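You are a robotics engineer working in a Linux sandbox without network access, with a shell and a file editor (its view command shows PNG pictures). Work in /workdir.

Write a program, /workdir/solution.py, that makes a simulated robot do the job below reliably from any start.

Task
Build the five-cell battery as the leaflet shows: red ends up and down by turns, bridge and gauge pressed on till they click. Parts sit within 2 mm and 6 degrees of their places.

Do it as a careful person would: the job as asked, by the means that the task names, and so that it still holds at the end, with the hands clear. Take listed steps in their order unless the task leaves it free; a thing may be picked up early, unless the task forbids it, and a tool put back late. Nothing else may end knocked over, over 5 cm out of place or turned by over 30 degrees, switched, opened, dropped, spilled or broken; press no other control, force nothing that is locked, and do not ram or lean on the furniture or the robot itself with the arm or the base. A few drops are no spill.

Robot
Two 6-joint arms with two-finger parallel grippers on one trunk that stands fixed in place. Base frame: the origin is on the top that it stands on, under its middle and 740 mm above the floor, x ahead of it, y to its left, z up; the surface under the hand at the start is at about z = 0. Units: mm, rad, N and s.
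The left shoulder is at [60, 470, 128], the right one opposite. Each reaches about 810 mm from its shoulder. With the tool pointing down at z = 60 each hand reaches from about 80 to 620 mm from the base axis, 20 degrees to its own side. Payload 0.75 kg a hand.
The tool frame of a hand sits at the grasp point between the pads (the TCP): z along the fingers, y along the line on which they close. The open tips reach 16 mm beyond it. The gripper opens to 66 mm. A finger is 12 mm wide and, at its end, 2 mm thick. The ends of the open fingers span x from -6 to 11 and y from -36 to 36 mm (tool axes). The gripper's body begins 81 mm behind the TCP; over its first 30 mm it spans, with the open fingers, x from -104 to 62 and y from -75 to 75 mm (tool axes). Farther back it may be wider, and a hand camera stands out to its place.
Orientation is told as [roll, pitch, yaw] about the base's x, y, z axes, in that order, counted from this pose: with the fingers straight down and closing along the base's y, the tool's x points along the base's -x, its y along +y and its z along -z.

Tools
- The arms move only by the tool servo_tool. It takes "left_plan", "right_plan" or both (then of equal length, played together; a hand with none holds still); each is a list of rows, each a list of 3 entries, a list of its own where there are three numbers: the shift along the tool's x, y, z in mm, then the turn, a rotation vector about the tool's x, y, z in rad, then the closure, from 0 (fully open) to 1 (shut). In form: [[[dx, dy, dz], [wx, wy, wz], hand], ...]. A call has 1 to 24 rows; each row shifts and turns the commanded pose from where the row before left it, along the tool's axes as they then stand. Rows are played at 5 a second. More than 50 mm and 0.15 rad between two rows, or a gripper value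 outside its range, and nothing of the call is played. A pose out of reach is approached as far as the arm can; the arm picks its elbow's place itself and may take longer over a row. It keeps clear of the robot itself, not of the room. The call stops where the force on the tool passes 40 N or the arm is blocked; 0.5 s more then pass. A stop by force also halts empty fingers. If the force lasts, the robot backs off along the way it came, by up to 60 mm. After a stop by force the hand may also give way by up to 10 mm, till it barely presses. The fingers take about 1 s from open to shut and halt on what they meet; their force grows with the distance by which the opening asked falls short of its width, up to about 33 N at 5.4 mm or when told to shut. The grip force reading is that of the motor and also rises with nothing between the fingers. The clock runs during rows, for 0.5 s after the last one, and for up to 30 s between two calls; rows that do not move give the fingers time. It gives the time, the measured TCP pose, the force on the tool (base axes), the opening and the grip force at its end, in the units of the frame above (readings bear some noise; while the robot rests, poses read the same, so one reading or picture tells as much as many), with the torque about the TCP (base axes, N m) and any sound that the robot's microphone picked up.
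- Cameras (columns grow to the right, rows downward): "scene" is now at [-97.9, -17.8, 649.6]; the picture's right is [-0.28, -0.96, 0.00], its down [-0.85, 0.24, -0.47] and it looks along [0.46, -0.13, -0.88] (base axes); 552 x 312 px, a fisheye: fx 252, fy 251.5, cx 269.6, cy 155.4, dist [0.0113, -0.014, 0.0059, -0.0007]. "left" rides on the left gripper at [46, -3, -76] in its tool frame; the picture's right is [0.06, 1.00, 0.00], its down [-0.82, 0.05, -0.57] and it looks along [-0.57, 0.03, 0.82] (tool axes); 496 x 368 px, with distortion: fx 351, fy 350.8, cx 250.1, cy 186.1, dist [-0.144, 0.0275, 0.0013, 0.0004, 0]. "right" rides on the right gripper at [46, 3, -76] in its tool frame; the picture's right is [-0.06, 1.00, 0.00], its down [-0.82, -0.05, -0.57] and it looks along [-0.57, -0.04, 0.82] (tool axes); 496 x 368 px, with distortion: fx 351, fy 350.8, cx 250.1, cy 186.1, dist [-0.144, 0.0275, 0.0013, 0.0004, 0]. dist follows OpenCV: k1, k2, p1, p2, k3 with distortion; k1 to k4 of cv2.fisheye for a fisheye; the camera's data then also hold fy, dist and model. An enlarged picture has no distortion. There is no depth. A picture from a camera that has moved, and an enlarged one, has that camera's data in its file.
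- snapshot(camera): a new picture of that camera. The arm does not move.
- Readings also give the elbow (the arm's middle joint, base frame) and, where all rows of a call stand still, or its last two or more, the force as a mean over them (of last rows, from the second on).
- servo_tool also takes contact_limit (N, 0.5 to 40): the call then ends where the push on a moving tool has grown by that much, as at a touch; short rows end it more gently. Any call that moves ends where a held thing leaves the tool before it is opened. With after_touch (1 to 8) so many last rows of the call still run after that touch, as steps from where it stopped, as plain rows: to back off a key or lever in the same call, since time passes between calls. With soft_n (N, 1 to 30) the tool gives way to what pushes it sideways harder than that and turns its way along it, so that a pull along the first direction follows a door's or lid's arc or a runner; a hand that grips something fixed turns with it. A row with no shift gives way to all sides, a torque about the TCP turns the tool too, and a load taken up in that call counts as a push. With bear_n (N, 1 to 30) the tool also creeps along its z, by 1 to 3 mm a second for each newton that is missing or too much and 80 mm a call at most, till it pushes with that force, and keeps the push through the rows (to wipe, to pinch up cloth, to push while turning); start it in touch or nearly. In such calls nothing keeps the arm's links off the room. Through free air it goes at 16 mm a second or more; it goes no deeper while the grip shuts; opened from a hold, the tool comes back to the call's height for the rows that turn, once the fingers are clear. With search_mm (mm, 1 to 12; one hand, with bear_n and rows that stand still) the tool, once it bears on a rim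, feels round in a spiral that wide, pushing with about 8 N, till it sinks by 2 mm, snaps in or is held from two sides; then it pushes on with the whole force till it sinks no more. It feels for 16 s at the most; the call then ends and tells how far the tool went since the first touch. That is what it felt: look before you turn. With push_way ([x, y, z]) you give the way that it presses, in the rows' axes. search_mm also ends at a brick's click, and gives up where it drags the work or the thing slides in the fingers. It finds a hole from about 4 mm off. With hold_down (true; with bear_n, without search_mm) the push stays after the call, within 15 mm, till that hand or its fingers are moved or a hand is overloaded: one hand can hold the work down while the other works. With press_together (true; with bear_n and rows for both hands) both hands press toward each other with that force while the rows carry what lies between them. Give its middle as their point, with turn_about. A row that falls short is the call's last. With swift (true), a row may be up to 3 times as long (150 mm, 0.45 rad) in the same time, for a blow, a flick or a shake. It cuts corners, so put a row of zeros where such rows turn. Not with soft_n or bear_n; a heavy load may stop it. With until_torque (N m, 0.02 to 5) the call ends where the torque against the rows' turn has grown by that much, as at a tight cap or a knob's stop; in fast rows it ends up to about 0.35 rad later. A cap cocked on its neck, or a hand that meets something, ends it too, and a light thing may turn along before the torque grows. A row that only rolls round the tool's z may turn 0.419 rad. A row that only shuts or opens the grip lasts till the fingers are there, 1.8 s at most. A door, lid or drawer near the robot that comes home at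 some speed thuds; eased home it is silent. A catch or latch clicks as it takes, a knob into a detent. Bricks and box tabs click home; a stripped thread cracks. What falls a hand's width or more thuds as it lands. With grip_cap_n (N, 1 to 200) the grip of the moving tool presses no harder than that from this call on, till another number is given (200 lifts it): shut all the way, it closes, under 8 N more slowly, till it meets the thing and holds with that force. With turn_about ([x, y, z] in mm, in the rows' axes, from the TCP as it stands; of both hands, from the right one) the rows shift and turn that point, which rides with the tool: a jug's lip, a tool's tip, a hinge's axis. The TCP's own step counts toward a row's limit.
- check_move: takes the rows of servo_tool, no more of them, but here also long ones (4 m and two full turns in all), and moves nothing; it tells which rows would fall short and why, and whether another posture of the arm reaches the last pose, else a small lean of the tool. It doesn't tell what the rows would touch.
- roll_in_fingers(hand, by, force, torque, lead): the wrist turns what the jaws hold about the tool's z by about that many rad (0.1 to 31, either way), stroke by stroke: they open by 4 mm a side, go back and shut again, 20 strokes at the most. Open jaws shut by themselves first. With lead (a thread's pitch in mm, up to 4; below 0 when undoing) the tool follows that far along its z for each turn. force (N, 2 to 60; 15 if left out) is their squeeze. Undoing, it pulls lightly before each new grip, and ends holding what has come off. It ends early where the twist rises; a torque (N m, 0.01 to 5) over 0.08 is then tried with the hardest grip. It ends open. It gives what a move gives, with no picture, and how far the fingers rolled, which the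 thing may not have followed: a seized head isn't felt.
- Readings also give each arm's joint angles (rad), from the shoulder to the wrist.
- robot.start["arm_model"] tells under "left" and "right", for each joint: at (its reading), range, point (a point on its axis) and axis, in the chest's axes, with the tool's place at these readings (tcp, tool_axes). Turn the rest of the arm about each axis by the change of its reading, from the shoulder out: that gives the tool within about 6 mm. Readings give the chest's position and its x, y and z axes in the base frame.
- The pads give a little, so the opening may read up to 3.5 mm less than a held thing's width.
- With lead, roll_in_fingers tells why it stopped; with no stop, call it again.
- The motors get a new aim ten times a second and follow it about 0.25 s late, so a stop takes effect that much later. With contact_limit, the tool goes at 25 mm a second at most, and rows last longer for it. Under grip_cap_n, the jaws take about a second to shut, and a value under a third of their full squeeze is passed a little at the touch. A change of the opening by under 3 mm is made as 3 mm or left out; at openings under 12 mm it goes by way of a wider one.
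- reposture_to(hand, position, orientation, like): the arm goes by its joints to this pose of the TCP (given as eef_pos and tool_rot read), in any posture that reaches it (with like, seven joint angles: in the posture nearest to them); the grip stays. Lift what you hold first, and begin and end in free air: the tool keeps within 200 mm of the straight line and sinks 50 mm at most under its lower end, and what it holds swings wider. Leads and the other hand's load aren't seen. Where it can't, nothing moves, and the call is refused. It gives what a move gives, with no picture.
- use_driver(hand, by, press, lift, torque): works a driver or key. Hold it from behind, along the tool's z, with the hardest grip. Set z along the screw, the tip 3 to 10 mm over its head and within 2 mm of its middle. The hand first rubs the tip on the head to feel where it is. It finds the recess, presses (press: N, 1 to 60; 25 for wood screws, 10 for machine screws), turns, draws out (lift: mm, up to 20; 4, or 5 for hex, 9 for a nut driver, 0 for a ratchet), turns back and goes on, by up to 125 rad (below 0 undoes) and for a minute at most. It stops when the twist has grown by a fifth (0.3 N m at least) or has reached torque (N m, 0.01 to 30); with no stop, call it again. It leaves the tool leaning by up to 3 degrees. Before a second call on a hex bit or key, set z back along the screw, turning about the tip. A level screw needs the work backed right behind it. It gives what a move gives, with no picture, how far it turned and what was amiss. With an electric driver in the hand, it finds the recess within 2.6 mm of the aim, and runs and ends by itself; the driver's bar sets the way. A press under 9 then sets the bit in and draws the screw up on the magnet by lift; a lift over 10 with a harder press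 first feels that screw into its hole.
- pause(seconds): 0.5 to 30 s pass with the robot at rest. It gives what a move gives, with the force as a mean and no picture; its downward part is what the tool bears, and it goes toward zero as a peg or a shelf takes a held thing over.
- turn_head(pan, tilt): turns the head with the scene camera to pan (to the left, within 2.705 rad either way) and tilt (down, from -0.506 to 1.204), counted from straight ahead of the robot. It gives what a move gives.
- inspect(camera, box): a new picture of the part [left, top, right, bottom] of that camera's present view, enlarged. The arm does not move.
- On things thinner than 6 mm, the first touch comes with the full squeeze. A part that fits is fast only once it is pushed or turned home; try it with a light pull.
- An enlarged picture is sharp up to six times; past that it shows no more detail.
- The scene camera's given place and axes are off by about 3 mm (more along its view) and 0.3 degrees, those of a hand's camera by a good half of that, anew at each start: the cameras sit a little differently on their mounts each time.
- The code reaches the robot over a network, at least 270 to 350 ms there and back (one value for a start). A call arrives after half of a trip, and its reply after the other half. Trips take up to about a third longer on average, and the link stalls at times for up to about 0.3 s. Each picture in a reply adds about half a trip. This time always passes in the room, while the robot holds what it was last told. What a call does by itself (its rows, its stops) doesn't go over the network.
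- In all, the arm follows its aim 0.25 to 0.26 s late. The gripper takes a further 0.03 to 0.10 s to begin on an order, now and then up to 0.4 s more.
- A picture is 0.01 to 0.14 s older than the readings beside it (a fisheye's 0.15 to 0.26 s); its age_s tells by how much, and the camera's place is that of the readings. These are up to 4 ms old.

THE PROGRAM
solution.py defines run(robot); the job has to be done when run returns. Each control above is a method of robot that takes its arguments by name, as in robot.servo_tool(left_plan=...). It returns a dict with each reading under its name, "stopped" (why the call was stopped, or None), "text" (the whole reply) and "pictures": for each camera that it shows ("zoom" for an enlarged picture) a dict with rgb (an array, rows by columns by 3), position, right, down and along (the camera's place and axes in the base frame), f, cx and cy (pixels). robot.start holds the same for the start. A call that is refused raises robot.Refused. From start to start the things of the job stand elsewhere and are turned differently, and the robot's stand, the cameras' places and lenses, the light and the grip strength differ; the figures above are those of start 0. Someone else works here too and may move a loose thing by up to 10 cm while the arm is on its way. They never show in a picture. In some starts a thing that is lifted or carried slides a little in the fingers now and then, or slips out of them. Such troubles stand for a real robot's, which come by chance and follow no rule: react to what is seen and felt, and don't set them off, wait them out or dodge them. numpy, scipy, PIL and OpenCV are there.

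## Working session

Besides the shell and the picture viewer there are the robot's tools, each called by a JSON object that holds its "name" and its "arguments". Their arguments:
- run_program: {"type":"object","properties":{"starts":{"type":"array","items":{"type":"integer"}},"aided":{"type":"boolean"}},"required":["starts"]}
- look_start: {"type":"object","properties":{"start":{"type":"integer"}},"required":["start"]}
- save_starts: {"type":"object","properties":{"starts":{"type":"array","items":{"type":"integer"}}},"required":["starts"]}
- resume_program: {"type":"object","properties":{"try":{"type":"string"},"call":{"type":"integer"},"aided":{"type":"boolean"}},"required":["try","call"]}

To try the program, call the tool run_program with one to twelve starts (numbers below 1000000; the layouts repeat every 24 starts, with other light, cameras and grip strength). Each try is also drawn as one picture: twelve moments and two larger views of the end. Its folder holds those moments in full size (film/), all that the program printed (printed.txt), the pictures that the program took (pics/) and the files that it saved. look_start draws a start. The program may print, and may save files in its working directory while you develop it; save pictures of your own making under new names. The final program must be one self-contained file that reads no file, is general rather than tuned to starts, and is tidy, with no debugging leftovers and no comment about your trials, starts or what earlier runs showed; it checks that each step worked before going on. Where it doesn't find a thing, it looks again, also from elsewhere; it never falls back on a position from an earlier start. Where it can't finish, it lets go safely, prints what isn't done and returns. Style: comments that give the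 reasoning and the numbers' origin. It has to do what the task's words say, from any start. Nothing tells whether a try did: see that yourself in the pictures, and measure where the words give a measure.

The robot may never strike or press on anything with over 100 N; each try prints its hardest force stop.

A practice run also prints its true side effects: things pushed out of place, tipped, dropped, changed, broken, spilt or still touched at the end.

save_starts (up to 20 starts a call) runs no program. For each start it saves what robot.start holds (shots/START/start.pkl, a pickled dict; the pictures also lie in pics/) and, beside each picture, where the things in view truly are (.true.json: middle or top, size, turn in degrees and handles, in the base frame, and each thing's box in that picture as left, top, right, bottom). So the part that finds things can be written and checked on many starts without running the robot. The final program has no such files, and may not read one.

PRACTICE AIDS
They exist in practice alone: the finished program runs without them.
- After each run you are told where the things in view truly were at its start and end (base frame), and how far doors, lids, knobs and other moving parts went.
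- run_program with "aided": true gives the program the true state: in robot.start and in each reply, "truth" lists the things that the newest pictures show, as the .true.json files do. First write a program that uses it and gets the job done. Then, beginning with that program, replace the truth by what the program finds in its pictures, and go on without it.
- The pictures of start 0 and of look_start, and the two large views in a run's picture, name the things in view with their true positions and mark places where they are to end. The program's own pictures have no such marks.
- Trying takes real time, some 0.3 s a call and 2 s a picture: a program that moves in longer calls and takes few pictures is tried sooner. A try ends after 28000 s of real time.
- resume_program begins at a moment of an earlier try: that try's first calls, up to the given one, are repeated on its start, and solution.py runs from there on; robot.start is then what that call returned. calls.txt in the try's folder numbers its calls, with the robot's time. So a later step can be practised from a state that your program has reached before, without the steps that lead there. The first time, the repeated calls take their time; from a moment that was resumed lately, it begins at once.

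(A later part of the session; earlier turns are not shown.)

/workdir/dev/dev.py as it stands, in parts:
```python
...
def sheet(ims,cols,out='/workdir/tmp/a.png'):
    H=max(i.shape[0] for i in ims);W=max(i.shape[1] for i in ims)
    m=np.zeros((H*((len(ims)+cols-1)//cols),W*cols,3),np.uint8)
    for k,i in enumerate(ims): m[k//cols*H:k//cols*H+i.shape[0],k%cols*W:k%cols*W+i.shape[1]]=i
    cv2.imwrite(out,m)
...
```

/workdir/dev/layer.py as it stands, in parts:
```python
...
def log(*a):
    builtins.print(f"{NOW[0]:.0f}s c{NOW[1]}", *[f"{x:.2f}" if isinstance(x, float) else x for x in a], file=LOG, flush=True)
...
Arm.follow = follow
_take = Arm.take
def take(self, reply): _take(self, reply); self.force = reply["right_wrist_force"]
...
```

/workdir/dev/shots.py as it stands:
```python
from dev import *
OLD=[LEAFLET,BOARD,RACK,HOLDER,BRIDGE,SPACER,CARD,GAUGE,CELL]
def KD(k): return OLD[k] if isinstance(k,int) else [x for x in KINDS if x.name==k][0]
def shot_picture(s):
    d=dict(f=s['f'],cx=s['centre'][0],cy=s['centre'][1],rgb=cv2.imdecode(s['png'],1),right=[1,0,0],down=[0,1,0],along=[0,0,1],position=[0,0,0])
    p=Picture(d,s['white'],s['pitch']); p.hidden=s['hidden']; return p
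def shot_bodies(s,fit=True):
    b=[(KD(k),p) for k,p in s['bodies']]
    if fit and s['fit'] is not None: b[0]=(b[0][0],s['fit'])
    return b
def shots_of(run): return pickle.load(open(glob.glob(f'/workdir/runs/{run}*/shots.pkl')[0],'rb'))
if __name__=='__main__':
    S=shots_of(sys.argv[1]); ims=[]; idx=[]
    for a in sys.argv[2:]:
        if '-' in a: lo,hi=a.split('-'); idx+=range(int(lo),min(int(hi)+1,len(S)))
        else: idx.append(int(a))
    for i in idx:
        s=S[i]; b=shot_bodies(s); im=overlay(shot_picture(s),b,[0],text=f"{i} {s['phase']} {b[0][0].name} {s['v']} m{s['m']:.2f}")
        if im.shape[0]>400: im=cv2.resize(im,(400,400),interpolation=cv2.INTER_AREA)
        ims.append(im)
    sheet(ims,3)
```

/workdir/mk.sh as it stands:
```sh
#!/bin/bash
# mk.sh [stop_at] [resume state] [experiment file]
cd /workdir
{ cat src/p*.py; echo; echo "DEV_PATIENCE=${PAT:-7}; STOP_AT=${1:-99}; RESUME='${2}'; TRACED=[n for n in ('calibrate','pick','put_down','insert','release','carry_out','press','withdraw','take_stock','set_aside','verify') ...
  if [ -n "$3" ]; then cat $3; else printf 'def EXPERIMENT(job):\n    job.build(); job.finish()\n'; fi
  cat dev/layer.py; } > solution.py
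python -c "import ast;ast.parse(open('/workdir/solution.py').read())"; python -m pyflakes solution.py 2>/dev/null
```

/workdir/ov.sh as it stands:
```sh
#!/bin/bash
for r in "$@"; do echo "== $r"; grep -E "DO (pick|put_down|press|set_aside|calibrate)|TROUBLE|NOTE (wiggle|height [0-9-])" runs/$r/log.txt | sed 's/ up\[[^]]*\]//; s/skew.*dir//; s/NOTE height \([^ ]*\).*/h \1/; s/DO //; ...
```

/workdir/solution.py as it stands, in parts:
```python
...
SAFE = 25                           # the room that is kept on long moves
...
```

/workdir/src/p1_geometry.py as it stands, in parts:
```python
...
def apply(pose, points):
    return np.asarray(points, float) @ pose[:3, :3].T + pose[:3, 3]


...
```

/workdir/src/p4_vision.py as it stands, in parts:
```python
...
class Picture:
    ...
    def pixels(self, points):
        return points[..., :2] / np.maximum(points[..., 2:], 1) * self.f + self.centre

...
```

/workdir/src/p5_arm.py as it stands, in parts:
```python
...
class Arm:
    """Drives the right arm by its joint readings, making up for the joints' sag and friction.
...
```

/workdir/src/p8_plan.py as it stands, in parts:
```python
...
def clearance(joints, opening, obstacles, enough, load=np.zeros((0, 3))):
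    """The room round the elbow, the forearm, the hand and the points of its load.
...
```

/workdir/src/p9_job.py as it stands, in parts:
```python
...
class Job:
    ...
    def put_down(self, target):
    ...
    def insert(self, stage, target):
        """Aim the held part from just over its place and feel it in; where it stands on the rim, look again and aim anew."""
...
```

```bash
cd /workdir/dev && (python plan.py 0 1 2 3 4 5 6 7 8 9 10 11 > ../tmp/s1.txt &  python plan.py 12 13 14 15 16 17 18 19 20 21 22 23 > ../tmp/s2.txt; wait); cat ../tmp/s1.txt ../tmp/s2.txt | cut -c1-220
```

```text
0 8s ca:3/19d-20d ce:0 ce:0 ce:6/36d-53d ce:2/15d-15d ce:2/15d-15d sp:2 br:1 ga:3-20d
1 18s ca:1 ce:0 ce:5/53d-37d ce:9>5/53d-37d ce:2/15d-15d ce:2/15d-15d sp:2 br:1 ga:3-20d
2 44s ca:0 ce:9>5/53d-37d ce:7/52dg2.4-37d ce:10/15d>5/53d-37d ce:2/15d-15d ce:2/14d-15d sp:2 br:1 ga:12/21d-20d>8/53d-37d
3 19s ca:0 ce:5/53d-37d ce:8/50dg2.8-37d ce:9/53dg1.3-37d ce:1/14d-15d ce:2/15d-15d sp:2 br:1 ga:3/20d-20d
4 29s ca:1 ce:1 ce:8>5/53d-37d ce:9>5/53d-37d ce:2/15d-15d ce:2/16d-15d sp:2 br:1 ga:3-20d
5 32s ca:1 ce:0 ce:9>5/53d-37d ce:10/15d>5/53d-37d ce:2/16d-15d ce:2-15d sp:2 br:1 ga:12/22d-20d>8/53d-37d
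6 33s ca:0 ce:4/50d-37d ce:9>5/53d-37d ce:10/15d>5/53d-37d ce:2/15d-15d ce:2/15d-15d sp:2 br:1 ga:2
7 7s ca:0 ce:0 ce:0 ce:0 ce:2/15d-15d ce:2/15d-15d sp:1 br:1 ga:5/18d-37d
8 6s ca:3/18d-20d ce:0 ce:0 ce:6/34d-53d ce:0 ce:0 sp:2 br:1 ga:2
9 12s ca:0 ce:0 ce:0 ce:0 ce:1 ce:2/14d-15d sp:2 br:1 ga:12/25d-25d>7/53d-37d
10 36s ca:0 ce:5/43d-45d ce:9>5/53d-37d ce:9>5/53d-37d ce:2/14d-15d ce:2/16d-15d sp:2 br:2 ga:2
11 54s ca:1 ce:9>5/53d-37d ce:10/15d>5/53d-37d ce:16/15dg-0.2>5/53d-37d ce:2/14d-15d ce:2/16d-15d sp:2 br:2 ga:8/15ds-0.4-37d
12 55s ca:0 ce:9>5/53d-37d ce:9>5/53d-37d ce:9>5/53d-37d ce:2/14d-15d ce:2/15d-15d sp:2 br:1 ga:11>8/53d-37d
13 20s ca:1 ce:0 ce:6/37d-53d ce:10/15d>5/53d-37d ce:1 ce:2/14d-15d sp:2 br:1 ga:3/21d-20d
14 39s ca:0 ce:4/51d-37d ce:9>5/53d-37d ce:11>6/53d-37d ce:2/15d-15d ce:2/15d-15d sp:2 br:1 ga:2
15 28s ca:1 ce:0 ce:9>5/53d-37d ce:9>5/53d-37d ce:2/15d-15d ce:2/15d-15d sp:2 br:1 ga:2
16 22s ca:0 ce:0 ce:8/38dg2.4-53d ce:10/15d>5/53d-37d ce:2/15d-15d ce:2/17d-15d sp:2 br:1 ga:3/20d-20d
17 31s ca:1 ce:0 ce:9>5/53d-37d ce:9>5/53d-37d ce:2/14d-15d ce:2/15d-15d sp:2 br:1 ga:12>7/53d-37d
18 29s ca:1 ce:0 ce:9>5/53d-37d ce:9>5/53d-37d ce:2/15d-15d ce:2/15d-15d sp:2 br:1 ga:2/14d
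19 31s ca:0 ce:0 ce:9>5/53d-37d ce:11/15d>6/53d-37d ce:2/15d-15d ce:2/15d-15d sp:2 br:1 ga:2
20 17s ca:0 ce:0 ce:0 ce:9>5/53d-37d ce:2/14d-15d ce:2-15d sp:2 br:1 ga:3/17d-20d
21 15s ca:0 ce:0 ce:0 ce:10>5/53d-37d ce:2/15d-15d ce:2-15d sp:2 br:1 ga:3/21d-20d
22 9s ca:3/20d-20d ce:0 ce:0 ce:6/30d-53d ce:2/14d-15d ce:2/15d-15d sp:1 br:2 ga:2
23 16s ca:1 ce:0 ce:0 ce:9>5/53d-37d ce:2/15d-15d ce:2-15d sp:2 br:2/13d ga:2
```

```bash
cd /workdir && python - <<'E'
s=open('dev/layer.py').read()
s=s.replace("_take = Arm.take","""_way = free_way; _arch = arch; TRIED = [0]
def arch(*a): TRIED[0] += 1; return _arch(*a)
def free_way(start, goal, opening, obstacles, load):
    TRIED[0] = 0; way = _way(start, goal, opening, obstacles, load)
    gaps = np.array([clearance(q, opening, obstacles, SAFE, load) for q in way])
    if TRIED[0] > 15: log("WAY tried", TRIED[0], "gaps", gaps.round().astype(int)[::max(1, len(gaps) // 14)])
    return way
_take = Arm.take""",1)
open('dev/layer.py','w').write(s)
E
sed -i 's/TROUBLE|/TROUBLE A|TROUBLE Not|/' ov.sh; ./mk.sh
```

```text
(no output)
```

{"name": "run_program", "arguments": {"starts": [30,31,33,34,35,37,38,39,40,41,46,48]}}

```text
start 30: the program ran to its end; ended at 667 s after 411 calls; force stops 0; side effects: none; picture: runs/030_start30/film.png
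truly, at the start (base frame, mm): cell holder middle [260.0, -249.0, 39.0], turned 176.0 degrees; green protection card middle [224.0, -375.0, 25.0], turned -89.0 degrees; purple lithium cell middle [233.0, 15.0, 15.0], turned 158.0 degrees; purple lithium cell middle [262.0, 60.0, 39.0], turned -90.0 degrees; purple lithium cell middle [322.0, -50.0, 15.0], turned -105.0 degrees; purple lithium cell middle [318.0, 35.0, 39.0], turned -90.0 degrees; purple lithium cell middle [246.0, -123.0, 9.0], turned 91.0 degrees; orange cell spacer middle [287.0, -414.0, 11.0], turned -89.0 degrees; orange contact bridge middle [371.0, -449.0, 18.0], turned 64.0 degrees; charge gauge module middle [223.0, -435.0, 15.0], turned 82.0 degrees; blue workshop t-shirt middle [328.0, 308.0, 44.0], its own corners (two of the hem, then the upper outer ends) [[422.0, 316.0, 4.0], [318.0, 288.0, 2.0], [408.0, 436.0, 12.0], [397.0, 248.0, 1.0]], the middle of its top edge [217.0, 340.0, 4.0], 12% lying open; pack parts board middle [292.0, -414.0, 10.0], turned -89.0 degrees; lamp test box middle [485.0, 735.0, 48.0], turned -90.0 degrees; yellow test lead middle [305.0, 739.0, 3.0]; blue test lead middle [230.0, 739.0, 3.0]; battery leaflet middle [553.0, -245.0, 133.0], turned -87.0 degrees
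truly, at the end (base frame, mm): cell holder middle [259.0, -251.0, 39.0], turned 176.0 degrees; green protection card middle [261.0, -228.0, 25.0], turned 176.0 degrees; purple lithium cell middle [283.0, -261.0, 39.0], turned -170.0 degrees; purple lithium cell middle [307.0, -262.0, 39.0], turned 105.0 degrees; orange cell spacer middle [258.0, -259.0, 53.0], turned 176.0 degrees; orange contact bridge middle [259.0, -259.0, 83.0], turned 176.0 degrees; charge gauge module middle [259.0, -259.0, 94.0], turned -4.0 degrees; blue workshop t-shirt middle [328.0, 308.0, 44.0], its own corners (two of the hem, then the upper outer ends) [[422.0, 316.0, 4.0], [318.0, 288.0, 2.0], [408.0, 436.0, 12.0], [397.0, 248.0, 1.0]], the middle of its top edge [217.0, 340.0, 4.0], 12% lying open; pack parts board middle [289.0, -414.0, 10.0], turned -89.0 degrees; lamp test box middle [485.0, 735.0, 48.0], turned -90.0 degrees; yellow test lead middle [305.0, 739.0, 3.0]; blue test lead middle [230.0, 739.0, 3.0]; battery leaflet middle [553.0, -245.0, 133.0], turned -87.0 degrees; yellow banana plug middle [325.0, 840.0, 6.0], turned -1.0 degrees; yellow banana plug middle [285.0, 840.0, 6.0], turned -2.0 degrees; blue banana plug middle [250.0, 840.0, 6.0], turned -176.0 degrees
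667s The battery is built; bridge and gauge have clicked.

start 31: the program ran to its end; ended at 601 s after 390 calls; force stops 0; side effects: none; picture: runs/030_start31/film.png
truly, at the start (base frame, mm): cell holder middle [272.0, -172.0, 39.0], turned -145.0 degrees; green protection card middle [234.0, -366.0, 25.0], turned -92.0 degrees; purple lithium cell middle [258.0, 10.0, 39.0], turned -90.0 degrees; purple lithium cell middle [258.0, 60.0, 39.0], turned -90.0 degrees; purple lithium cell middle [314.0, -15.0, 39.0], turned -90.0 degrees; purple lithium cell middle [314.0, 35.0, 39.0], turned -90.0 degrees; purple lithium cell middle [258.0, -40.0, 39.0], turned -90.0 degrees; orange cell spacer middle [295.0, -407.0, 11.0], turned -92.0 degrees; orange contact bridge middle [358.0, -409.0, 18.0], turned -92.0 degrees; charge gauge module middle [204.0, -507.0, 12.0], turned 101.0 degrees; pack parts board middle [300.0, -408.0, 10.0], turned -92.0 degrees; blue workshop t-shirt middle [328.0, 307.0, 44.0], its own corners (two of the hem, then the upper outer ends) [[422.0, 316.0, 4.0], [318.0, 288.0, 2.0], [409.0, 436.0, 12.0], [397.0, 248.0, 1.0]], the middle of its top edge [218.0, 340.0, 4.0], 12% lying open; lamp test box middle [485.0, 735.0, 48.0], turned -90.0 degrees; battery leaflet middle [544.0, -115.0, 133.0], turned -100.0 degrees; yellow test lead middle [305.0, 739.0, 3.0]; blue test lead middle [230.0, 739.0, 3.0]
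truly, at the end (base frame, mm): cell holder middle [274.0, -171.0, 39.0], turned -146.0 degrees; green protection card middle [262.0, -152.0, 25.0], turned -146.0 degrees; orange cell spacer middle [279.0, -178.0, 53.0], turned -146.0 degrees; orange contact bridge middle [279.0, -178.0, 83.0], turned -146.0 degrees; charge gauge module middle [279.0, -178.0, 94.0], turned -146.0 degrees; blue workshop t-shirt middle [328.0, 307.0, 44.0], its own corners (two of the hem, then the upper outer ends) [[422.0, 316.0, 4.0], [318.0, 288.0, 2.0], [409.0, 436.0, 12.0], [397.0, 248.0, 1.0]], the middle of its top edge [218.0, 340.0, 4.0], 12% lying open; pack parts board middle [297.0, -407.0, 10.0], turned -91.0 degrees; lamp test box middle [485.0, 735.0, 48.0], turned -90.0 degrees; yellow test lead middle [305.0, 739.0, 3.0]; blue test lead middle [230.0, 739.0, 3.0]; yellow banana plug middle [325.0, 840.0, 6.0], turned -1.0 degrees; yellow banana plug middle [285.0, 840.0, 6.0], turned -2.0 degrees
525s A setback: the gauge is not where it was.
601s The battery is built; bridge and gauge have clicked.

start 33: the program ran to its end; ended at 641 s after 398 calls; force stops 0; side effects: none; picture: runs/030_start33/film.png
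truly, at the start (base frame, mm): cell holder middle [282.0, -190.0, 39.0], turned -91.0 degrees; green protection card middle [223.0, -351.0, 25.0], turned -88.0 degrees; purple lithium cell middle [258.0, 10.0, 39.0], turned -92.0 degrees; purple lithium cell middle [259.0, 60.0, 39.0], turned -92.0 degrees; purple lithium cell middle [313.0, -17.0, 39.0], turned -92.0 degrees; purple lithium cell middle [315.0, 33.0, 39.0], turned -92.0 degrees; purple lithium cell middle [256.0, -40.0, 39.0], turned -92.0 degrees; orange cell spacer middle [287.0, -389.0, 11.0], turned -88.0 degrees; orange contact bridge middle [350.0, -386.0, 18.0], turned -88.0 degrees; charge gauge module middle [225.0, -508.0, 9.0], turned -167.0 degrees; blue workshop t-shirt middle [328.0, 307.0, 44.0], its own corners (two of the hem, then the upper outer ends) [[422.0, 316.0, 4.0], [318.0, 288.0, 2.0], [409.0, 436.0, 12.0], [397.0, 248.0, 1.0]], the middle of its top edge [218.0, 340.0, 4.0], 12% lying open; lamp test box middle [485.0, 735.0, 48.0], turned -90.0 degrees; yellow test lead middle [305.0, 739.0, 3.0]; pack parts board middle [292.0, -388.0, 10.0], turned -88.0 degrees; battery leaflet middle [545.0, -284.0, 133.0], turned -101.0 degrees; blue test lead middle [230.0, 739.0, 3.0]
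truly, at the end (base frame, mm): cell holder middle [288.0, -188.0, 39.0], turned -91.0 degrees; green protection card middle [265.0, -187.0, 25.0], turned -91.0 degrees; orange cell spacer middle [296.0, -188.0, 53.0], turned -91.0 degrees; orange contact bridge middle [296.0, -188.0, 83.0], turned -91.0 degrees; charge gauge module middle [296.0, -188.0, 94.0], turned 89.0 degrees; blue workshop t-shirt middle [328.0, 307.0, 44.0], its own corners (two of the hem, then the upper outer ends) [[422.0, 316.0, 4.0], [318.0, 288.0, 2.0], [409.0, 436.0, 12.0], [397.0, 248.0, 1.0]], the middle of its top edge [218.0, 340.0, 4.0], 12% lying open; pack parts board middle [288.0, -389.0, 10.0], turned -87.0 degrees; lamp test box middle [485.0, 735.0, 48.0], turned -90.0 degrees; yellow test lead middle [305.0, 739.0, 3.0]; battery leaflet middle [545.0, -284.0, 133.0], turned -101.0 degrees; blue test lead middle [230.0, 739.0, 3.0]; yellow banana plug middle [325.0, 840.0, 6.0], turned -1.0 degrees; yellow banana plug middle [285.0, 840.0, 6.0], turned -2.0 degrees; blue banana plug middle [250.0, 840.0, 6.0], turned -176.0 degrees
641s The battery is built; bridge and gauge have clicked.

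start 34: the program ran to its end; ended at 713 s after 463 calls; force stops 0; side effects: none; picture: runs/030_start34/film.png
truly, at the start (base frame, mm): cell holder middle [282.0, -215.0, 39.0], turned 165.0 degrees; green protection card middle [228.0, -362.0, 25.0], turned -94.0 degrees; purple lithium cell middle [173.0, 51.0, 9.0], turned -41.0 degrees; purple lithium cell middle [262.0, 60.0, 39.0], turned -90.0 degrees; purple lithium cell middle [325.0, -44.0, 15.0], turned 96.0 degrees; purple lithium cell middle [318.0, 35.0, 39.0], turned -90.0 degrees; purple lithium cell middle [259.0, -105.0, 9.0], turned -93.0 degrees; orange cell spacer middle [286.0, -407.0, 11.0], turned -94.0 degrees; orange contact bridge middle [368.0, -476.0, 18.0], turned -71.0 degrees; charge gauge module middle [224.0, -452.0, 15.0], turned -94.0 degrees; pack parts board middle [291.0, -407.0, 10.0], turned -94.0 degrees; blue workshop t-shirt middle [328.0, 308.0, 44.0], its own corners (two of the hem, then the upper outer ends) [[422.0, 316.0, 4.0], [318.0, 288.0, 2.0], [408.0, 436.0, 12.0], [397.0, 248.0, 1.0]], the middle of its top edge [217.0, 340.0, 4.0], 12% lying open; lamp test box middle [485.0, 735.0, 48.0], turned -90.0 degrees; yellow test lead middle [305.0, 739.0, 3.0]; battery leaflet middle [502.0, -153.0, 133.0], turned -90.0 degrees; blue test lead middle [230.0, 739.0, 3.0]
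truly, at the end (base frame, mm): cell holder middle [286.0, -216.0, 39.0], turned 165.0 degrees; purple lithium cell middle [285.0, -223.0, 39.0], turned 97.0 degrees; purple lithium cell middle [308.0, -229.0, 39.0], turned -179.0 degrees; purple lithium cell middle [238.0, -211.0, 39.0], turned -3.0 degrees; purple lithium cell middle [261.0, -217.0, 39.0], turned -163.0 degrees; purple lithium cell middle [331.0, -235.0, 39.0], turned -65.0 degrees; orange cell spacer middle [285.0, -223.0, 53.0], turned 165.0 degrees; orange contact bridge middle [284.0, -223.0, 83.0], turned 165.0 degrees; charge gauge module middle [284.0, -223.0, 94.0], turned -15.0 degrees; pack parts board middle [291.0, -407.0, 10.0], turned -95.0 degrees; blue workshop t-shirt middle [328.0, 308.0, 44.0], its own corners (two of the hem, then the upper outer ends) [[422.0, 316.0, 4.0], [318.0, 288.0, 2.0], [408.0, 436.0, 12.0], [397.0, 248.0, 1.0]], the middle of its top edge [217.0, 340.0, 4.0], 12% lying open; lamp test box middle [485.0, 735.0, 48.0], turned -90.0 degrees; yellow test lead middle [305.0, 739.0, 3.0]; blue test lead middle [230.0, 739.0, 3.0]; battery leaflet middle [502.0, -153.0, 133.0], turned -90.0 degrees
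713s The battery is built; bridge and gauge have clicked.

start 35: the program ran to its end; ended at 907 s after 603 calls; force stops 0; side effects: none; picture: runs/030_start35/film.png
truly, at the start (base frame, mm): cell holder middle [276.0, -175.0, 39.0], turned 8.0 degrees; green protection card middle [233.0, -365.0, 25.0], turned -90.0 degrees; purple lithium cell middle [232.0, 18.0, 15.0], turned -12.0 degrees; purple lithium cell middle [262.0, 60.0, 39.0], turned -90.0 degrees; purple lithium cell middle [317.0, -88.0, 13.0], turned 24.0 degrees; purple lithium cell middle [318.0, 35.0, 39.0], turned -90.0 degrees; purple lithium cell middle [294.0, -134.0, 9.0], turned -82.0 degrees; orange cell spacer middle [295.0, -405.0, 11.0], turned -90.0 degrees; orange contact bridge middle [397.0, -406.0, 16.0], turned -96.0 degrees; charge gauge module middle [205.0, -503.0, 11.0], turned -57.0 degrees; blue workshop t-shirt middle [328.0, 308.0, 44.0], its own corners (two of the hem, then the upper outer ends) [[422.0, 316.0, 4.0], [318.0, 288.0, 2.0], [408.0, 436.0, 12.0], [397.0, 248.0, 1.0]], the middle of its top edge [217.0, 340.0, 4.0], 12% lying open; lamp test box middle [485.0, 735.0, 48.0], turned -90.0 degrees; yellow test lead middle [305.0, 739.0, 3.0]; pack parts board middle [300.0, -405.0, 10.0], turned -90.0 degrees; battery leaflet middle [552.0, -226.0, 133.0], turned -91.0 degrees; blue test lead middle [230.0, 739.0, 3.0]
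truly, at the end (base frame, mm): cell holder middle [278.0, -174.0, 39.0], turned 8.0 degrees; green protection card middle [281.0, -197.0, 25.0], turned 8.0 degrees; orange cell spacer middle [277.0, -166.0, 53.0], turned -172.0 degrees; orange contact bridge middle [277.0, -166.0, 83.0], turned 8.0 degrees; charge gauge module middle [277.0, -166.0, 94.0], turned -172.0 degrees; blue workshop t-shirt middle [328.0, 308.0, 44.0], its own corners (two of the hem, then the upper outer ends) [[422.0, 316.0, 4.0], [318.0, 288.0, 2.0], [408.0, 436.0, 12.0], [397.0, 248.0, 1.0]], the middle of its top edge [217.0, 340.0, 4.0], 12% lying open; pack parts board middle [298.0, -405.0, 10.0], turned -90.0 degrees; lamp test box middle [485.0, 735.0, 48.0], turned -90.0 degrees; yellow test lead middle [305.0, 739.0, 3.0]; blue test lead middle [230.0, 739.0, 3.0]; battery leaflet middle [552.0, -226.0, 133.0], turned -91.0 degrees; yellow banana plug middle [325.0, 840.0, 6.0], turned -1.0 degrees; yellow banana plug middle [285.0, 840.0, 6.0], turned -2.0 degrees; blue banana plug middle [250.0, 840.0, 6.0], turned -176.0 degrees
802s A setback: a pose was out of reach.
906s The battery is built; bridge and gauge have clicked.

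start 37: the program ran to its end; ended at 642 s after 383 calls; force stops 0; side effects: none; picture: runs/030_start37/film.png
truly, at the start (base frame, mm): cell holder middle [292.0, -199.0, 39.0], turned -6.0 degrees; green protection card middle [222.0, -360.0, 25.0], turned -88.0 degrees; purple lithium cell middle [229.0, -6.0, 15.0], turned 5.0 degrees; purple lithium cell middle [261.0, 49.0, 39.0], turned -87.0 degrees; purple lithium cell middle [320.0, -23.0, 39.0], turned -87.0 degrees; purple lithium cell middle [318.0, 27.0, 39.0], turned -87.0 degrees; purple lithium cell middle [244.0, -75.0, 15.0], turned -146.0 degrees; orange cell spacer middle [285.0, -399.0, 11.0], turned -88.0 degrees; orange contact bridge middle [348.0, -397.0, 18.0], turned -88.0 degrees; charge gauge module middle [227.0, -470.0, 15.0], turned -114.0 degrees; pack parts board middle [290.0, -399.0, 10.0], turned -88.0 degrees; blue workshop t-shirt middle [328.0, 307.0, 44.0], its own corners (two of the hem, then the upper outer ends) [[422.0, 316.0, 4.0], [318.0, 288.0, 2.0], [409.0, 436.0, 12.0], [397.0, 248.0, 1.0]], the middle of its top edge [218.0, 340.0, 4.0], 12% lying open; lamp test box middle [485.0, 735.0, 48.0], turned -90.0 degrees; yellow test lead middle [305.0, 739.0, 3.0]; battery leaflet middle [546.0, -163.0, 133.0], turned -83.0 degrees; blue test lead middle [230.0, 739.0, 3.0]
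truly, at the end (base frame, mm): cell holder middle [294.0, -198.0, 39.0], turned -6.0 degrees; green protection card middle [292.0, -221.0, 25.0], turned -6.0 degrees; orange cell spacer middle [295.0, -190.0, 53.0], turned 174.0 degrees; orange contact bridge middle [295.0, -190.0, 83.0], turned -6.0 degrees; charge gauge module middle [295.0, -190.0, 94.0], turned -6.0 degrees; pack parts board middle [280.0, -398.0, 10.0], turned -89.0 degrees; blue workshop t-shirt middle [328.0, 307.0, 44.0], its own corners (two of the hem, then the upper outer ends) [[422.0, 316.0, 4.0], [318.0, 288.0, 2.0], [409.0, 436.0, 12.0], [397.0, 248.0, 1.0]], the middle of its top edge [218.0, 340.0, 4.0], 12% lying open; lamp test box middle [485.0, 735.0, 48.0], turned -90.0 degrees; yellow test lead middle [305.0, 739.0, 3.0]; blue test lead middle [230.0, 739.0, 3.0]; battery leaflet middle [546.0, -163.0, 133.0], turned -83.0 degrees; yellow banana plug middle [325.0, 840.0, 6.0], turned -1.0 degrees
642s The battery is built; bridge and gauge have clicked.

start 38: the program ran to its end; ended at 693 s after 430 calls; force stops 0; side effects: none; picture: runs/030_start38/film.png
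truly, at the start (base frame, mm): cell holder middle [281.0, -182.0, 39.0], turned 66.0 degrees; green protection card middle [222.0, -351.0, 25.0], turned -86.0 degrees; purple lithium cell middle [295.0, -32.0, 15.0], turned 7.0 degrees; purple lithium cell middle [262.0, 60.0, 39.0], turned -90.0 degrees; purple lithium cell middle [347.0, -100.0, 9.0], turned 88.0 degrees; purple lithium cell middle [318.0, 35.0, 39.0], turned -90.0 degrees; purple lithium cell middle [229.0, -50.0, 15.0], turned 2.0 degrees; orange cell spacer middle [286.0, -387.0, 11.0], turned -86.0 degrees; orange contact bridge middle [349.0, -382.0, 18.0], turned -86.0 degrees; charge gauge module middle [233.0, -474.0, 15.0], turned -29.0 degrees; blue workshop t-shirt middle [328.0, 308.0, 44.0], its own corners (two of the hem, then the upper outer ends) [[422.0, 316.0, 4.0], [318.0, 288.0, 2.0], [408.0, 436.0, 12.0], [397.0, 248.0, 1.0]], the middle of its top edge [217.0, 340.0, 4.0], 12% lying open; pack parts board middle [291.0, -386.0, 10.0], turned -86.0 degrees; lamp test box middle [485.0, 735.0, 48.0], turned -90.0 degrees; yellow test lead middle [305.0, 739.0, 3.0]; blue test lead middle [230.0, 739.0, 3.0]; yellow banana plug middle [325.0, 840.0, 6.0], turned -1.0 degrees
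truly, at the end (base frame, mm): cell holder middle [281.0, -182.0, 39.0], turned 66.0 degrees; green protection card middle [302.0, -191.0, 25.0], turned 66.0 degrees; orange cell spacer middle [274.0, -179.0, 53.0], turned -114.0 degrees; orange contact bridge middle [274.0, -179.0, 83.0], turned 66.0 degrees; charge gauge module middle [274.0, -179.0, 94.0], turned 66.0 degrees; blue workshop t-shirt middle [328.0, 308.0, 44.0], its own corners (two of the hem, then the upper outer ends) [[422.0, 316.0, 4.0], [318.0, 288.0, 2.0], [408.0, 436.0, 12.0], [397.0, 248.0, 1.0]], the middle of its top edge [217.0, 340.0, 4.0], 12% lying open; pack parts board middle [286.0, -387.0, 10.0], turned -86.0 degrees; lamp test box middle [485.0, 735.0, 48.0], turned -90.0 degrees; yellow test lead middle [305.0, 739.0, 3.0]; blue test lead middle [230.0, 739.0, 3.0]; yellow banana plug middle [325.0, 840.0, 6.0], turned -1.0 degrees; yellow banana plug middle [285.0, 840.0, 6.0], turned -2.0 degrees; blue banana plug middle [250.0, 840.0, 6.0], turned -176.0 degrees
693s The battery is built; bridge and gauge have clicked.

start 39: the program ran to its end; ended at 693 s after 419 calls; force stops 0; side effects: none; picture: runs/030_start39/film.png
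truly, at the start (base frame, mm): cell holder middle [305.0, -185.0, 39.0], turned -46.0 degrees; green protection card middle [228.0, -357.0, 25.0], turned -87.0 degrees; purple lithium cell middle [262.0, 10.0, 39.0], turned -90.0 degrees; purple lithium cell middle [262.0, 60.0, 39.0], turned -90.0 degrees; purple lithium cell middle [314.0, -105.0, 9.0], turned 132.0 degrees; purple lithium cell middle [318.0, 35.0, 39.0], turned -90.0 degrees; purple lithium cell middle [153.0, -4.0, 9.0], turned 153.0 degrees; orange cell spacer middle [291.0, -394.0, 11.0], turned -87.0 degrees; orange contact bridge middle [354.0, -390.0, 18.0], turned -87.0 degrees; charge gauge module middle [229.0, -411.0, 15.0], turned -1.0 degrees; blue workshop t-shirt middle [328.0, 308.0, 44.0], its own corners (two of the hem, then the upper outer ends) [[422.0, 316.0, 4.0], [318.0, 288.0, 2.0], [408.0, 436.0, 12.0], [397.0, 248.0, 1.0]], the middle of its top edge [217.0, 340.0, 4.0], 12% lying open; lamp test box middle [485.0, 735.0, 48.0], turned -90.0 degrees; pack parts board middle [296.0, -393.0, 10.0], turned -87.0 degrees; battery leaflet middle [543.0, -265.0, 133.0], turned -102.0 degrees; yellow test lead middle [305.0, 739.0, 3.0]; blue test lead middle [230.0, 739.0, 3.0]
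truly, at the end (base frame, mm): cell holder middle [310.0, -184.0, 39.0], turned -43.0 degrees; green protection card middle [294.0, -200.0, 25.0], turned -43.0 degrees; orange cell spacer middle [316.0, -178.0, 53.0], turned -43.0 degrees; orange contact bridge middle [315.0, -178.0, 83.0], turned -43.0 degrees; charge gauge module middle [315.0, -178.0, 94.0], turned -43.0 degrees; blue workshop t-shirt middle [328.0, 308.0, 44.0], its own corners (two of the hem, then the upper outer ends) [[422.0, 316.0, 4.0], [318.0, 288.0, 2.0], [408.0, 436.0, 12.0], [397.0, 248.0, 1.0]], the middle of its top edge [217.0, 340.0, 4.0], 12% lying open; pack parts board middle [296.0, -393.0, 10.0], turned -87.0 degrees; lamp test box middle [485.0, 735.0, 48.0], turned -90.0 degrees; yellow test lead middle [305.0, 739.0, 3.0]; battery leaflet middle [543.0, -265.0, 133.0], turned -102.0 degrees; blue test lead middle [230.0, 739.0, 3.0]; yellow banana plug middle [325.0, 840.0, 6.0], turned -1.0 degrees; yellow banana plug middle [285.0, 840.0, 6.0], turned -2.0 degrees; blue banana plug middle [250.0, 840.0, 6.0], turned -176.0 degrees
693s The battery is built; bridge and gauge have clicked.

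start 40: the program ran to its end; ended at 768 s after 504 calls; force stops 0; side effects: none; picture: runs/030_start40/film.png
truly, at the start (base frame, mm): cell holder middle [320.0, -201.0, 39.0], turned 148.0 degrees; green protection card middle [223.0, -365.0, 25.0], turned -86.0 degrees; purple lithium cell middle [231.0, 0.0, 15.0], turned -2.0 degrees; purple lithium cell middle [262.0, 60.0, 39.0], turned -90.0 degrees; purple lithium cell middle [327.0, -46.0, 15.0], turned 84.0 degrees; purple lithium cell middle [318.0, 35.0, 39.0], turned -90.0 degrees; purple lithium cell middle [262.0, -40.0, 39.0], turned -90.0 degrees; orange cell spacer middle [288.0, -401.0, 11.0], turned -86.0 degrees; orange contact bridge middle [351.0, -396.0, 18.0], turned -86.0 degrees; charge gauge module middle [212.0, -443.0, 15.0], turned -122.0 degrees; pack parts board middle [293.0, -400.0, 10.0], turned -86.0 degrees; blue workshop t-shirt middle [328.0, 307.0, 44.0], its own corners (two of the hem, then the upper outer ends) [[422.0, 316.0, 4.0], [318.0, 288.0, 2.0], [409.0, 436.0, 12.0], [397.0, 248.0, 1.0]], the middle of its top edge [218.0, 340.0, 4.0], 12% lying open; battery leaflet middle [538.0, -225.0, 133.0], turned -93.0 degrees; lamp test box middle [485.0, 735.0, 48.0], turned -90.0 degrees; yellow test lead middle [305.0, 739.0, 3.0]; blue test lead middle [230.0, 739.0, 3.0]
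truly, at the end (base frame, mm): cell holder middle [324.0, -197.0, 39.0], turned 147.0 degrees; green protection card middle [337.0, -178.0, 25.0], turned 147.0 degrees; purple lithium cell middle [360.0, -229.0, 39.0], turned 177.0 degrees; orange cell spacer middle [320.0, -203.0, 53.0], turned 147.0 degrees; orange contact bridge middle [320.0, -203.0, 83.0], turned 147.0 degrees; charge gauge module middle [320.0, -203.0, 94.0], turned -33.0 degrees; blue workshop t-shirt middle [328.0, 307.0, 44.0], its own corners (two of the hem, then the upper outer ends) [[422.0, 316.0, 4.0], [318.0, 288.0, 2.0], [409.0, 436.0, 12.0], [397.0, 248.0, 1.0]], the middle of its top edge [218.0, 340.0, 4.0], 12% lying open; pack parts board middle [291.0, -401.0, 10.0], turned -86.0 degrees; lamp test box middle [485.0, 735.0, 48.0], turned -90.0 degrees; yellow test lead middle [305.0, 739.0, 3.0]; battery leaflet middle [538.0, -225.0, 133.0], turned -93.0 degrees; blue test lead middle [230.0, 739.0, 3.0]; yellow banana plug middle [325.0, 840.0, 6.0], turned -1.0 degrees
768s The battery is built; bridge and gauge have clicked.

start 41: the program ran to its end; ended at 719 s after 430 calls; force stops 0; side effects: none; picture: runs/030_start41/film.png
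truly, at the start (base frame, mm): cell holder middle [292.0, -214.0, 39.0], turned -20.0 degrees; green protection card middle [220.0, -366.0, 25.0], turned -84.0 degrees; purple lithium cell middle [136.0, 25.0, 9.0], turned -8.0 degrees; purple lithium cell middle [262.0, 60.0, 39.0], turned -90.0 degrees; purple lithium cell middle [307.0, -52.0, 15.0], turned 41.0 degrees; purple lithium cell middle [318.0, 35.0, 39.0], turned -90.0 degrees; purple lithium cell middle [262.0, -40.0, 39.0], turned -90.0 degrees; orange cell spacer middle [286.0, -399.0, 11.0], turned -84.0 degrees; orange contact bridge middle [368.0, -422.0, 18.0], turned -81.0 degrees; charge gauge module middle [220.0, -520.0, 9.0], turned 173.0 degrees; pack parts board middle [291.0, -399.0, 10.0], turned -84.0 degrees; blue workshop t-shirt middle [328.0, 307.0, 44.0], its own corners (two of the hem, then the upper outer ends) [[422.0, 316.0, 4.0], [318.0, 288.0, 2.0], [409.0, 436.0, 12.0], [397.0, 248.0, 1.0]], the middle of its top edge [218.0, 340.0, 4.0], 12% lying open; battery leaflet middle [542.0, -199.0, 133.0], turned -99.0 degrees; lamp test box middle [485.0, 735.0, 48.0], turned -90.0 degrees; yellow test lead middle [305.0, 739.0, 3.0]; blue test lead middle [230.0, 739.0, 3.0]
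truly, at the end (base frame, mm): cell holder middle [294.0, -214.0, 39.0], turned -19.0 degrees; green protection card middle [286.0, -235.0, 25.0], turned -19.0 degrees; purple lithium cell middle [342.0, -221.0, 39.0], turned 172.0 degrees; orange cell spacer middle [296.0, -206.0, 53.0], turned 161.0 degrees; orange contact bridge middle [296.0, -206.0, 83.0], turned -19.0 degrees; charge gauge module middle [296.0, -206.0, 94.0], turned 161.0 degrees; pack parts board middle [289.0, -399.0, 10.0], turned -84.0 degrees; blue workshop t-shirt middle [328.0, 307.0, 44.0], its own corners (two of the hem, then the upper outer ends) [[422.0, 316.0, 4.0], [318.0, 288.0, 2.0], [409.0, 436.0, 12.0], [397.0, 248.0, 1.0]], the middle of its top edge [218.0, 340.0, 4.0], 12% lying open; lamp test box middle [485.0, 735.0, 48.0], turned -90.0 degrees; yellow test lead middle [305.0, 739.0, 3.0]; battery leaflet middle [542.0, -199.0, 133.0], turned -99.0 degrees; blue test lead middle [230.0, 739.0, 3.0]
718s The battery is built; bridge and gauge have clicked.

start 46: the program ran to its end; ended at 637 s after 387 calls; force stops 0; side effects: none; picture: runs/030_start46/film.png
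truly, at the start (base frame, mm): cell holder middle [267.0, -221.0, 39.0], turned -175.0 degrees; purple lithium cell middle [294.0, -12.0, 39.0], turned 67.0 degrees; purple lithium cell middle [262.0, 60.0, 39.0], turned -90.0 degrees; purple lithium cell middle [301.0, -89.0, 13.0], turned -168.0 degrees; purple lithium cell middle [318.0, 35.0, 39.0], turned -90.0 degrees; purple lithium cell middle [262.0, -40.0, 39.0], turned -90.0 degrees; orange cell spacer middle [291.0, -425.0, 11.0], turned -62.0 degrees; orange contact bridge middle [347.0, -396.0, 18.0], turned -62.0 degrees; charge gauge module middle [241.0, -499.0, 15.0], turned 84.0 degrees; cell rack board middle [290.0, 10.0, 11.0], turned -90.0 degrees; blue workshop t-shirt middle [328.0, 307.0, 44.0], its own corners (two of the hem, then the upper outer ends) [[422.0, 316.0, 4.0], [318.0, 288.0, 2.0], [409.0, 436.0, 12.0], [397.0, 248.0, 1.0]], the middle of its top edge [218.0, 340.0, 4.0], 12% lying open; pack parts board middle [296.0, -423.0, 10.0], turned -62.0 degrees; battery leaflet middle [535.0, -272.0, 133.0], turned -89.0 degrees
truly, at the end (base frame, mm): cell holder middle [271.0, -219.0, 39.0], turned -176.0 degrees; green protection card middle [270.0, -196.0, 25.0], turned -176.0 degrees; purple lithium cell middle [272.0, -227.0, 39.0], turned 57.0 degrees; purple lithium cell middle [296.0, -225.0, 39.0], turned -161.0 degrees; purple lithium cell middle [224.0, -230.0, 39.0], turned 61.0 degrees; purple lithium cell middle [248.0, -228.0, 39.0], turned -160.0 degrees; purple lithium cell middle [320.0, -224.0, 39.0], turned -161.0 degrees; orange cell spacer middle [272.0, -227.0, 53.0], turned 4.0 degrees; orange contact bridge middle [272.0, -227.0, 83.0], turned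 -176.0 degrees; charge gauge module middle [272.0, -227.0, 94.0], turned -176.0 degrees; blue workshop t-shirt middle [328.0, 307.0, 44.0], its own corners (two of the hem, then the upper outer ends) [[422.0, 316.0, 4.0], [318.0, 288.0, 2.0], [409.0, 436.0, 12.0], [397.0, 248.0, 1.0]], the middle of its top edge [218.0, 340.0, 4.0], 12% lying open; pack parts board middle [295.0, -423.0, 10.0], turned -62.0 degrees; battery leaflet middle [535.0, -272.0, 133.0], turned -89.0 degrees; yellow test lead middle [305.0, 739.0, 3.0]; lamp test box middle [485.0, 735.0, 48.0], turned -90.0 degrees; blue test lead middle [230.0, 739.0, 3.0]
637s The battery is built; bridge and gauge have clicked.

start 48: the program ran to its end; ended at 592 s after 368 calls; force stops 0; side effects: none; picture: runs/030_start48/film.png
truly, at the start (base frame, mm): cell holder middle [273.0, -145.0, 39.0], turned -166.0 degrees; green protection card middle [220.0, -411.0, 25.0], turned -75.0 degrees; purple lithium cell middle [262.0, 10.0, 39.0], turned -90.0 degrees; purple lithium cell middle [262.0, 60.0, 39.0], turned -90.0 degrees; purple lithium cell middle [318.0, -15.0, 39.0], turned -90.0 degrees; purple lithium cell middle [318.0, 35.0, 39.0], turned -90.0 degrees; purple lithium cell middle [157.0, -45.0, 9.0], turned -171.0 degrees; orange cell spacer middle [290.0, -433.0, 11.0], turned -75.0 degrees; orange contact bridge middle [361.0, -400.0, 18.0], turned 88.0 degrees; charge gauge module middle [212.0, -490.0, 13.0], turned -4.0 degrees; blue workshop t-shirt middle [328.0, 307.0, 44.0], its own corners (two of the hem, then the upper outer ends) [[422.0, 316.0, 4.0], [318.0, 288.0, 2.0], [409.0, 436.0, 12.0], [397.0, 248.0, 1.0]], the middle of its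 top edge [218.0, 340.0, 4.0], 12% lying open; lamp test box middle [485.0, 735.0, 48.0], turned -90.0 degrees; pack parts board middle [295.0, -432.0, 10.0], turned -75.0 degrees; battery leaflet middle [542.0, -226.0, 133.0], turned -89.0 degrees; cell rack board middle [290.0, 10.0, 11.0], turned -90.0 degrees
truly, at the end (base frame, mm): cell holder middle [274.0, -146.0, 39.0], turned -165.0 degrees; green protection card middle [269.0, -123.0, 25.0], turned -165.0 degrees; orange cell spacer middle [276.0, -153.0, 53.0], turned 15.0 degrees; orange contact bridge middle [276.0, -153.0, 83.0], turned -165.0 degrees; charge gauge module middle [276.0, -153.0, 94.0], turned 14.0 degrees; blue workshop t-shirt middle [328.0, 307.0, 44.0], its own corners (two of the hem, then the upper outer ends) [[422.0, 316.0, 4.0], [318.0, 288.0, 2.0], [409.0, 436.0, 12.0], [397.0, 248.0, 1.0]], the middle of its top edge [218.0, 340.0, 4.0], 12% lying open; pack parts board middle [291.0, -433.0, 10.0], turned -75.0 degrees; lamp test box middle [485.0, 735.0, 48.0], turned -90.0 degrees; yellow test lead middle [305.0, 739.0, 3.0]; blue test lead middle [230.0, 739.0, 3.0]; battery leaflet middle [542.0, -226.0, 133.0], turned -89.0 degrees; yellow banana plug middle [325.0, 840.0, 6.0], turned -1.0 degrees; yellow banana plug middle [285.0, 840.0, 6.0], turned -2.0 degrees; blue banana plug middle [250.0, 840.0, 6.0], turned -176.0 degrees
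592s The battery is built; bridge and gauge have clicked.
```

```bash
cd /workdir; cp -r src bak/src_d; cat > ov.sh <<'E'
#!/bin/bash
for r in "$@"; do echo -n "$r: "; grep -E "DO (pick|put_down|press|set_aside)|TROUBLE (A|Not)|NOTE (wiggle|height [0-9-])|WAY| False |leant" runs/$r/log.txt | sed -E 's/^.*DO pick (..)[a-z]*@.*/|\1/; s/^.*DO put_down.*/pd/; s/^.*DO (press|set_aside).*/\1/; s/^.*NOTE height (-?[0-9]+\.[0-9]).*/\1/; s/^.*NOTE wiggle.*/w/; s/ c[0-9]+ / /; s/TROUBLE A setback//; s/ +/ /g; s/ q0.*//' | cut -c1-100 | tr '\n' ' '; echo; done
E
./ov.sh $(cd runs; ls -d 030*); cd dev; cat > ../tmp/leaf.py <<'E'
import sys; sys.path.insert(0,'/workdir/dev')
from shots import *
ims=[]
for r in sorted(glob.glob('/workdir/runs/030_*'))[:12]:
    s=shots_of(r.split('/')[-1])[0]; p=shot_picture(s); b=shot_bodies(s)
    src=p.pixels(apply(b[0][1],[(-210,297,0),(210,297,0),(210,0,0),(-210,0,0)]))
    ims.append(cv2.warpPerspective(p.rgb[:,:,::-1],cv2.getPerspectiveTransform(np.float32(src),np.float32([(0,0),(480,0),(480,340),(0,340)])),(480,340),flags=cv2.INTER_CUBIC))
sheet(ims,3)
E
python ../tmp/leaf.py
```

```text
030_start30: |ca 0.3 |ce 0.6 |ce pd 208s WAY tried 18 gaps [20 25 25 25 25 25 25 25 25 25 25 25 25 25 25] |ce 238s WAY tried 18 gaps [ 6 25 25 25 25 25 25 25 25 25 25 25 25 25 25 15] 0.3 |ce pd |ce -0.3 |ce 0.6 |ce 0.5 |sp 0.4 |br 1.1 |ga w 1.2 
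030_start31: |ca 0.8 |ce -0.0 |ce 0.4 |ce 0.1 |ce 299s WAY tried 16 gaps [15 25 25 25 25 25 25 25 25 25 25 25 25 25 25 20 11 7 5] 0.9 |ce 362s WAY tried 40 gaps [17 25 25 25 25 25 25 25 25 25 25 25 25 25 25 25 25 25 25 6] 0.1 |sp 0.4 |br 0.8 |ga 525s #161 hand gauge False m0.51 525s : the gauge is not where it was. |ga w 2.1 
030_start33: |ca 0.8 |ce 0.3 |ce 0.1 |ce -0.5 |ce 303s WAY tried 18 gaps [15 25 25 25 25 25 25 25 25 25 25 25 25 25 25 25 25 25 25 6] w w w -0.0 |ce 390s WAY tried 18 gaps [13 25 25 25 25 25 25 25 25 25 25 25 25 25 12] 0.2 |sp 0.9 |br 1.3 |ga pd |ga 2.0 
030_start34: |ca 2.8 |ce w -0.7 |ce pd |ce w -1.0 |ce pd |ce -0.2 |ce 1.4 |ce 1.1 |sp -0.3 |br 0.0 |ga 2.7 
030_start35: |ca 0.8 |ce pd |ce 0.2 |ce pd |ce -0.0 |ce pd |ce 477s WAY tried 67 gaps [ 9 11 16 22 25 25 25 25 25 25 25 25 25 25 24 11] -0.6 |ce 0.6 |ce 620s WAY tried 17 gaps [14 22 25 25 25 25 25 25 25 23 24 25 25 25 25 25 25 25 25 11 6] 0.9 |sp 0.5 |br -0.0 |ga 802s : a pose was out of reach. |ga 2.1 press 
030_start37: |ca 2.9 |ce 1.5 |ce 0.9 |ce pd |ce 0.3 |ce 379s WAY tried 26 gaps [20 25 25 25 25 25 25 25 25 25 25 25 25 25 25 25 8] 3.2 |ce 438s WAY tried 26 gaps [12 25 25 25 25 25 25 25 25 25 25 25 25 25 8] 1.4 |sp 0.6 |br 0.5 |ga 1.5 
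030_start38: |ca -0.1 |ce pd |ce 0.0 |ce -0.3 |ce pd |ce -0.5 |ce 415s WAY tried 54 gaps [12 25 25 25 25 25 25 25 25 25 25 25 25 25 7] 0.4 |ce 479s WAY tried 21 gaps [12 25 25 25 25 25 25 25 25 25 25 25 25 25 22 6] 0.2 |sp 0.3 |br -0.1 |ga 3.2 
030_start39: |ca 0.6 |ce pd |ce 0.0 |ce w -0.5 |ce pd 309s WAY tried 18 gaps [24 25 25 25 25 25 25 25 25 25 25 25 25 25 25] |ce w -1.3 |ce 0.3 |ce 0.5 |sp 1.3 |br 1.0 |ga 1.4 
030_start40: |ca 0.7 |ce -0.9 |ce pd |ce -0.3 |ce pd |ce -0.5 |ce w -0.2 |ce 0.2 |sp -0.0 |br 0.6 |ga 1.0 
030_start41: |ca -0.3 |ce 0.4 |ce -0.8 |ce pd |ce -0.3 |ce w w w 2.7 |ce 0.5 |sp 0.0 |br 0.3 |ga pd |ga 0.8 
030_start46: |ca w -0.5 |ce -0.0 |ce 0.4 |ce w 0.0 |ce 348s WAY tried 26 gaps [14 25 25 25 25 25 25 25 25 25 25 25 25 25 25 24 8] 0.0 |ce 412s WAY tried 26 gaps [14 25 25 25 25 25 25 25 25 25 25 25 25 25 25 25 10] 0.6 |sp 0.7 |br 1.2 |ga w w 1.9 
030_start48: |ca 1.6 |ce 0.4 |ce 0.1 |ce 0.1 |ce 303s WAY tried 45 gaps [17 25 25 25 25 25 25 25 25 25 25 25 25 25 25 25] 0.9 |ce 366s WAY tried 26 gaps [16 25 25 25 25 25 25 25 25 25 25 25 25 25 24 6] 0.3 |sp 0.4 |br 1.0 |ga -3.3 
```

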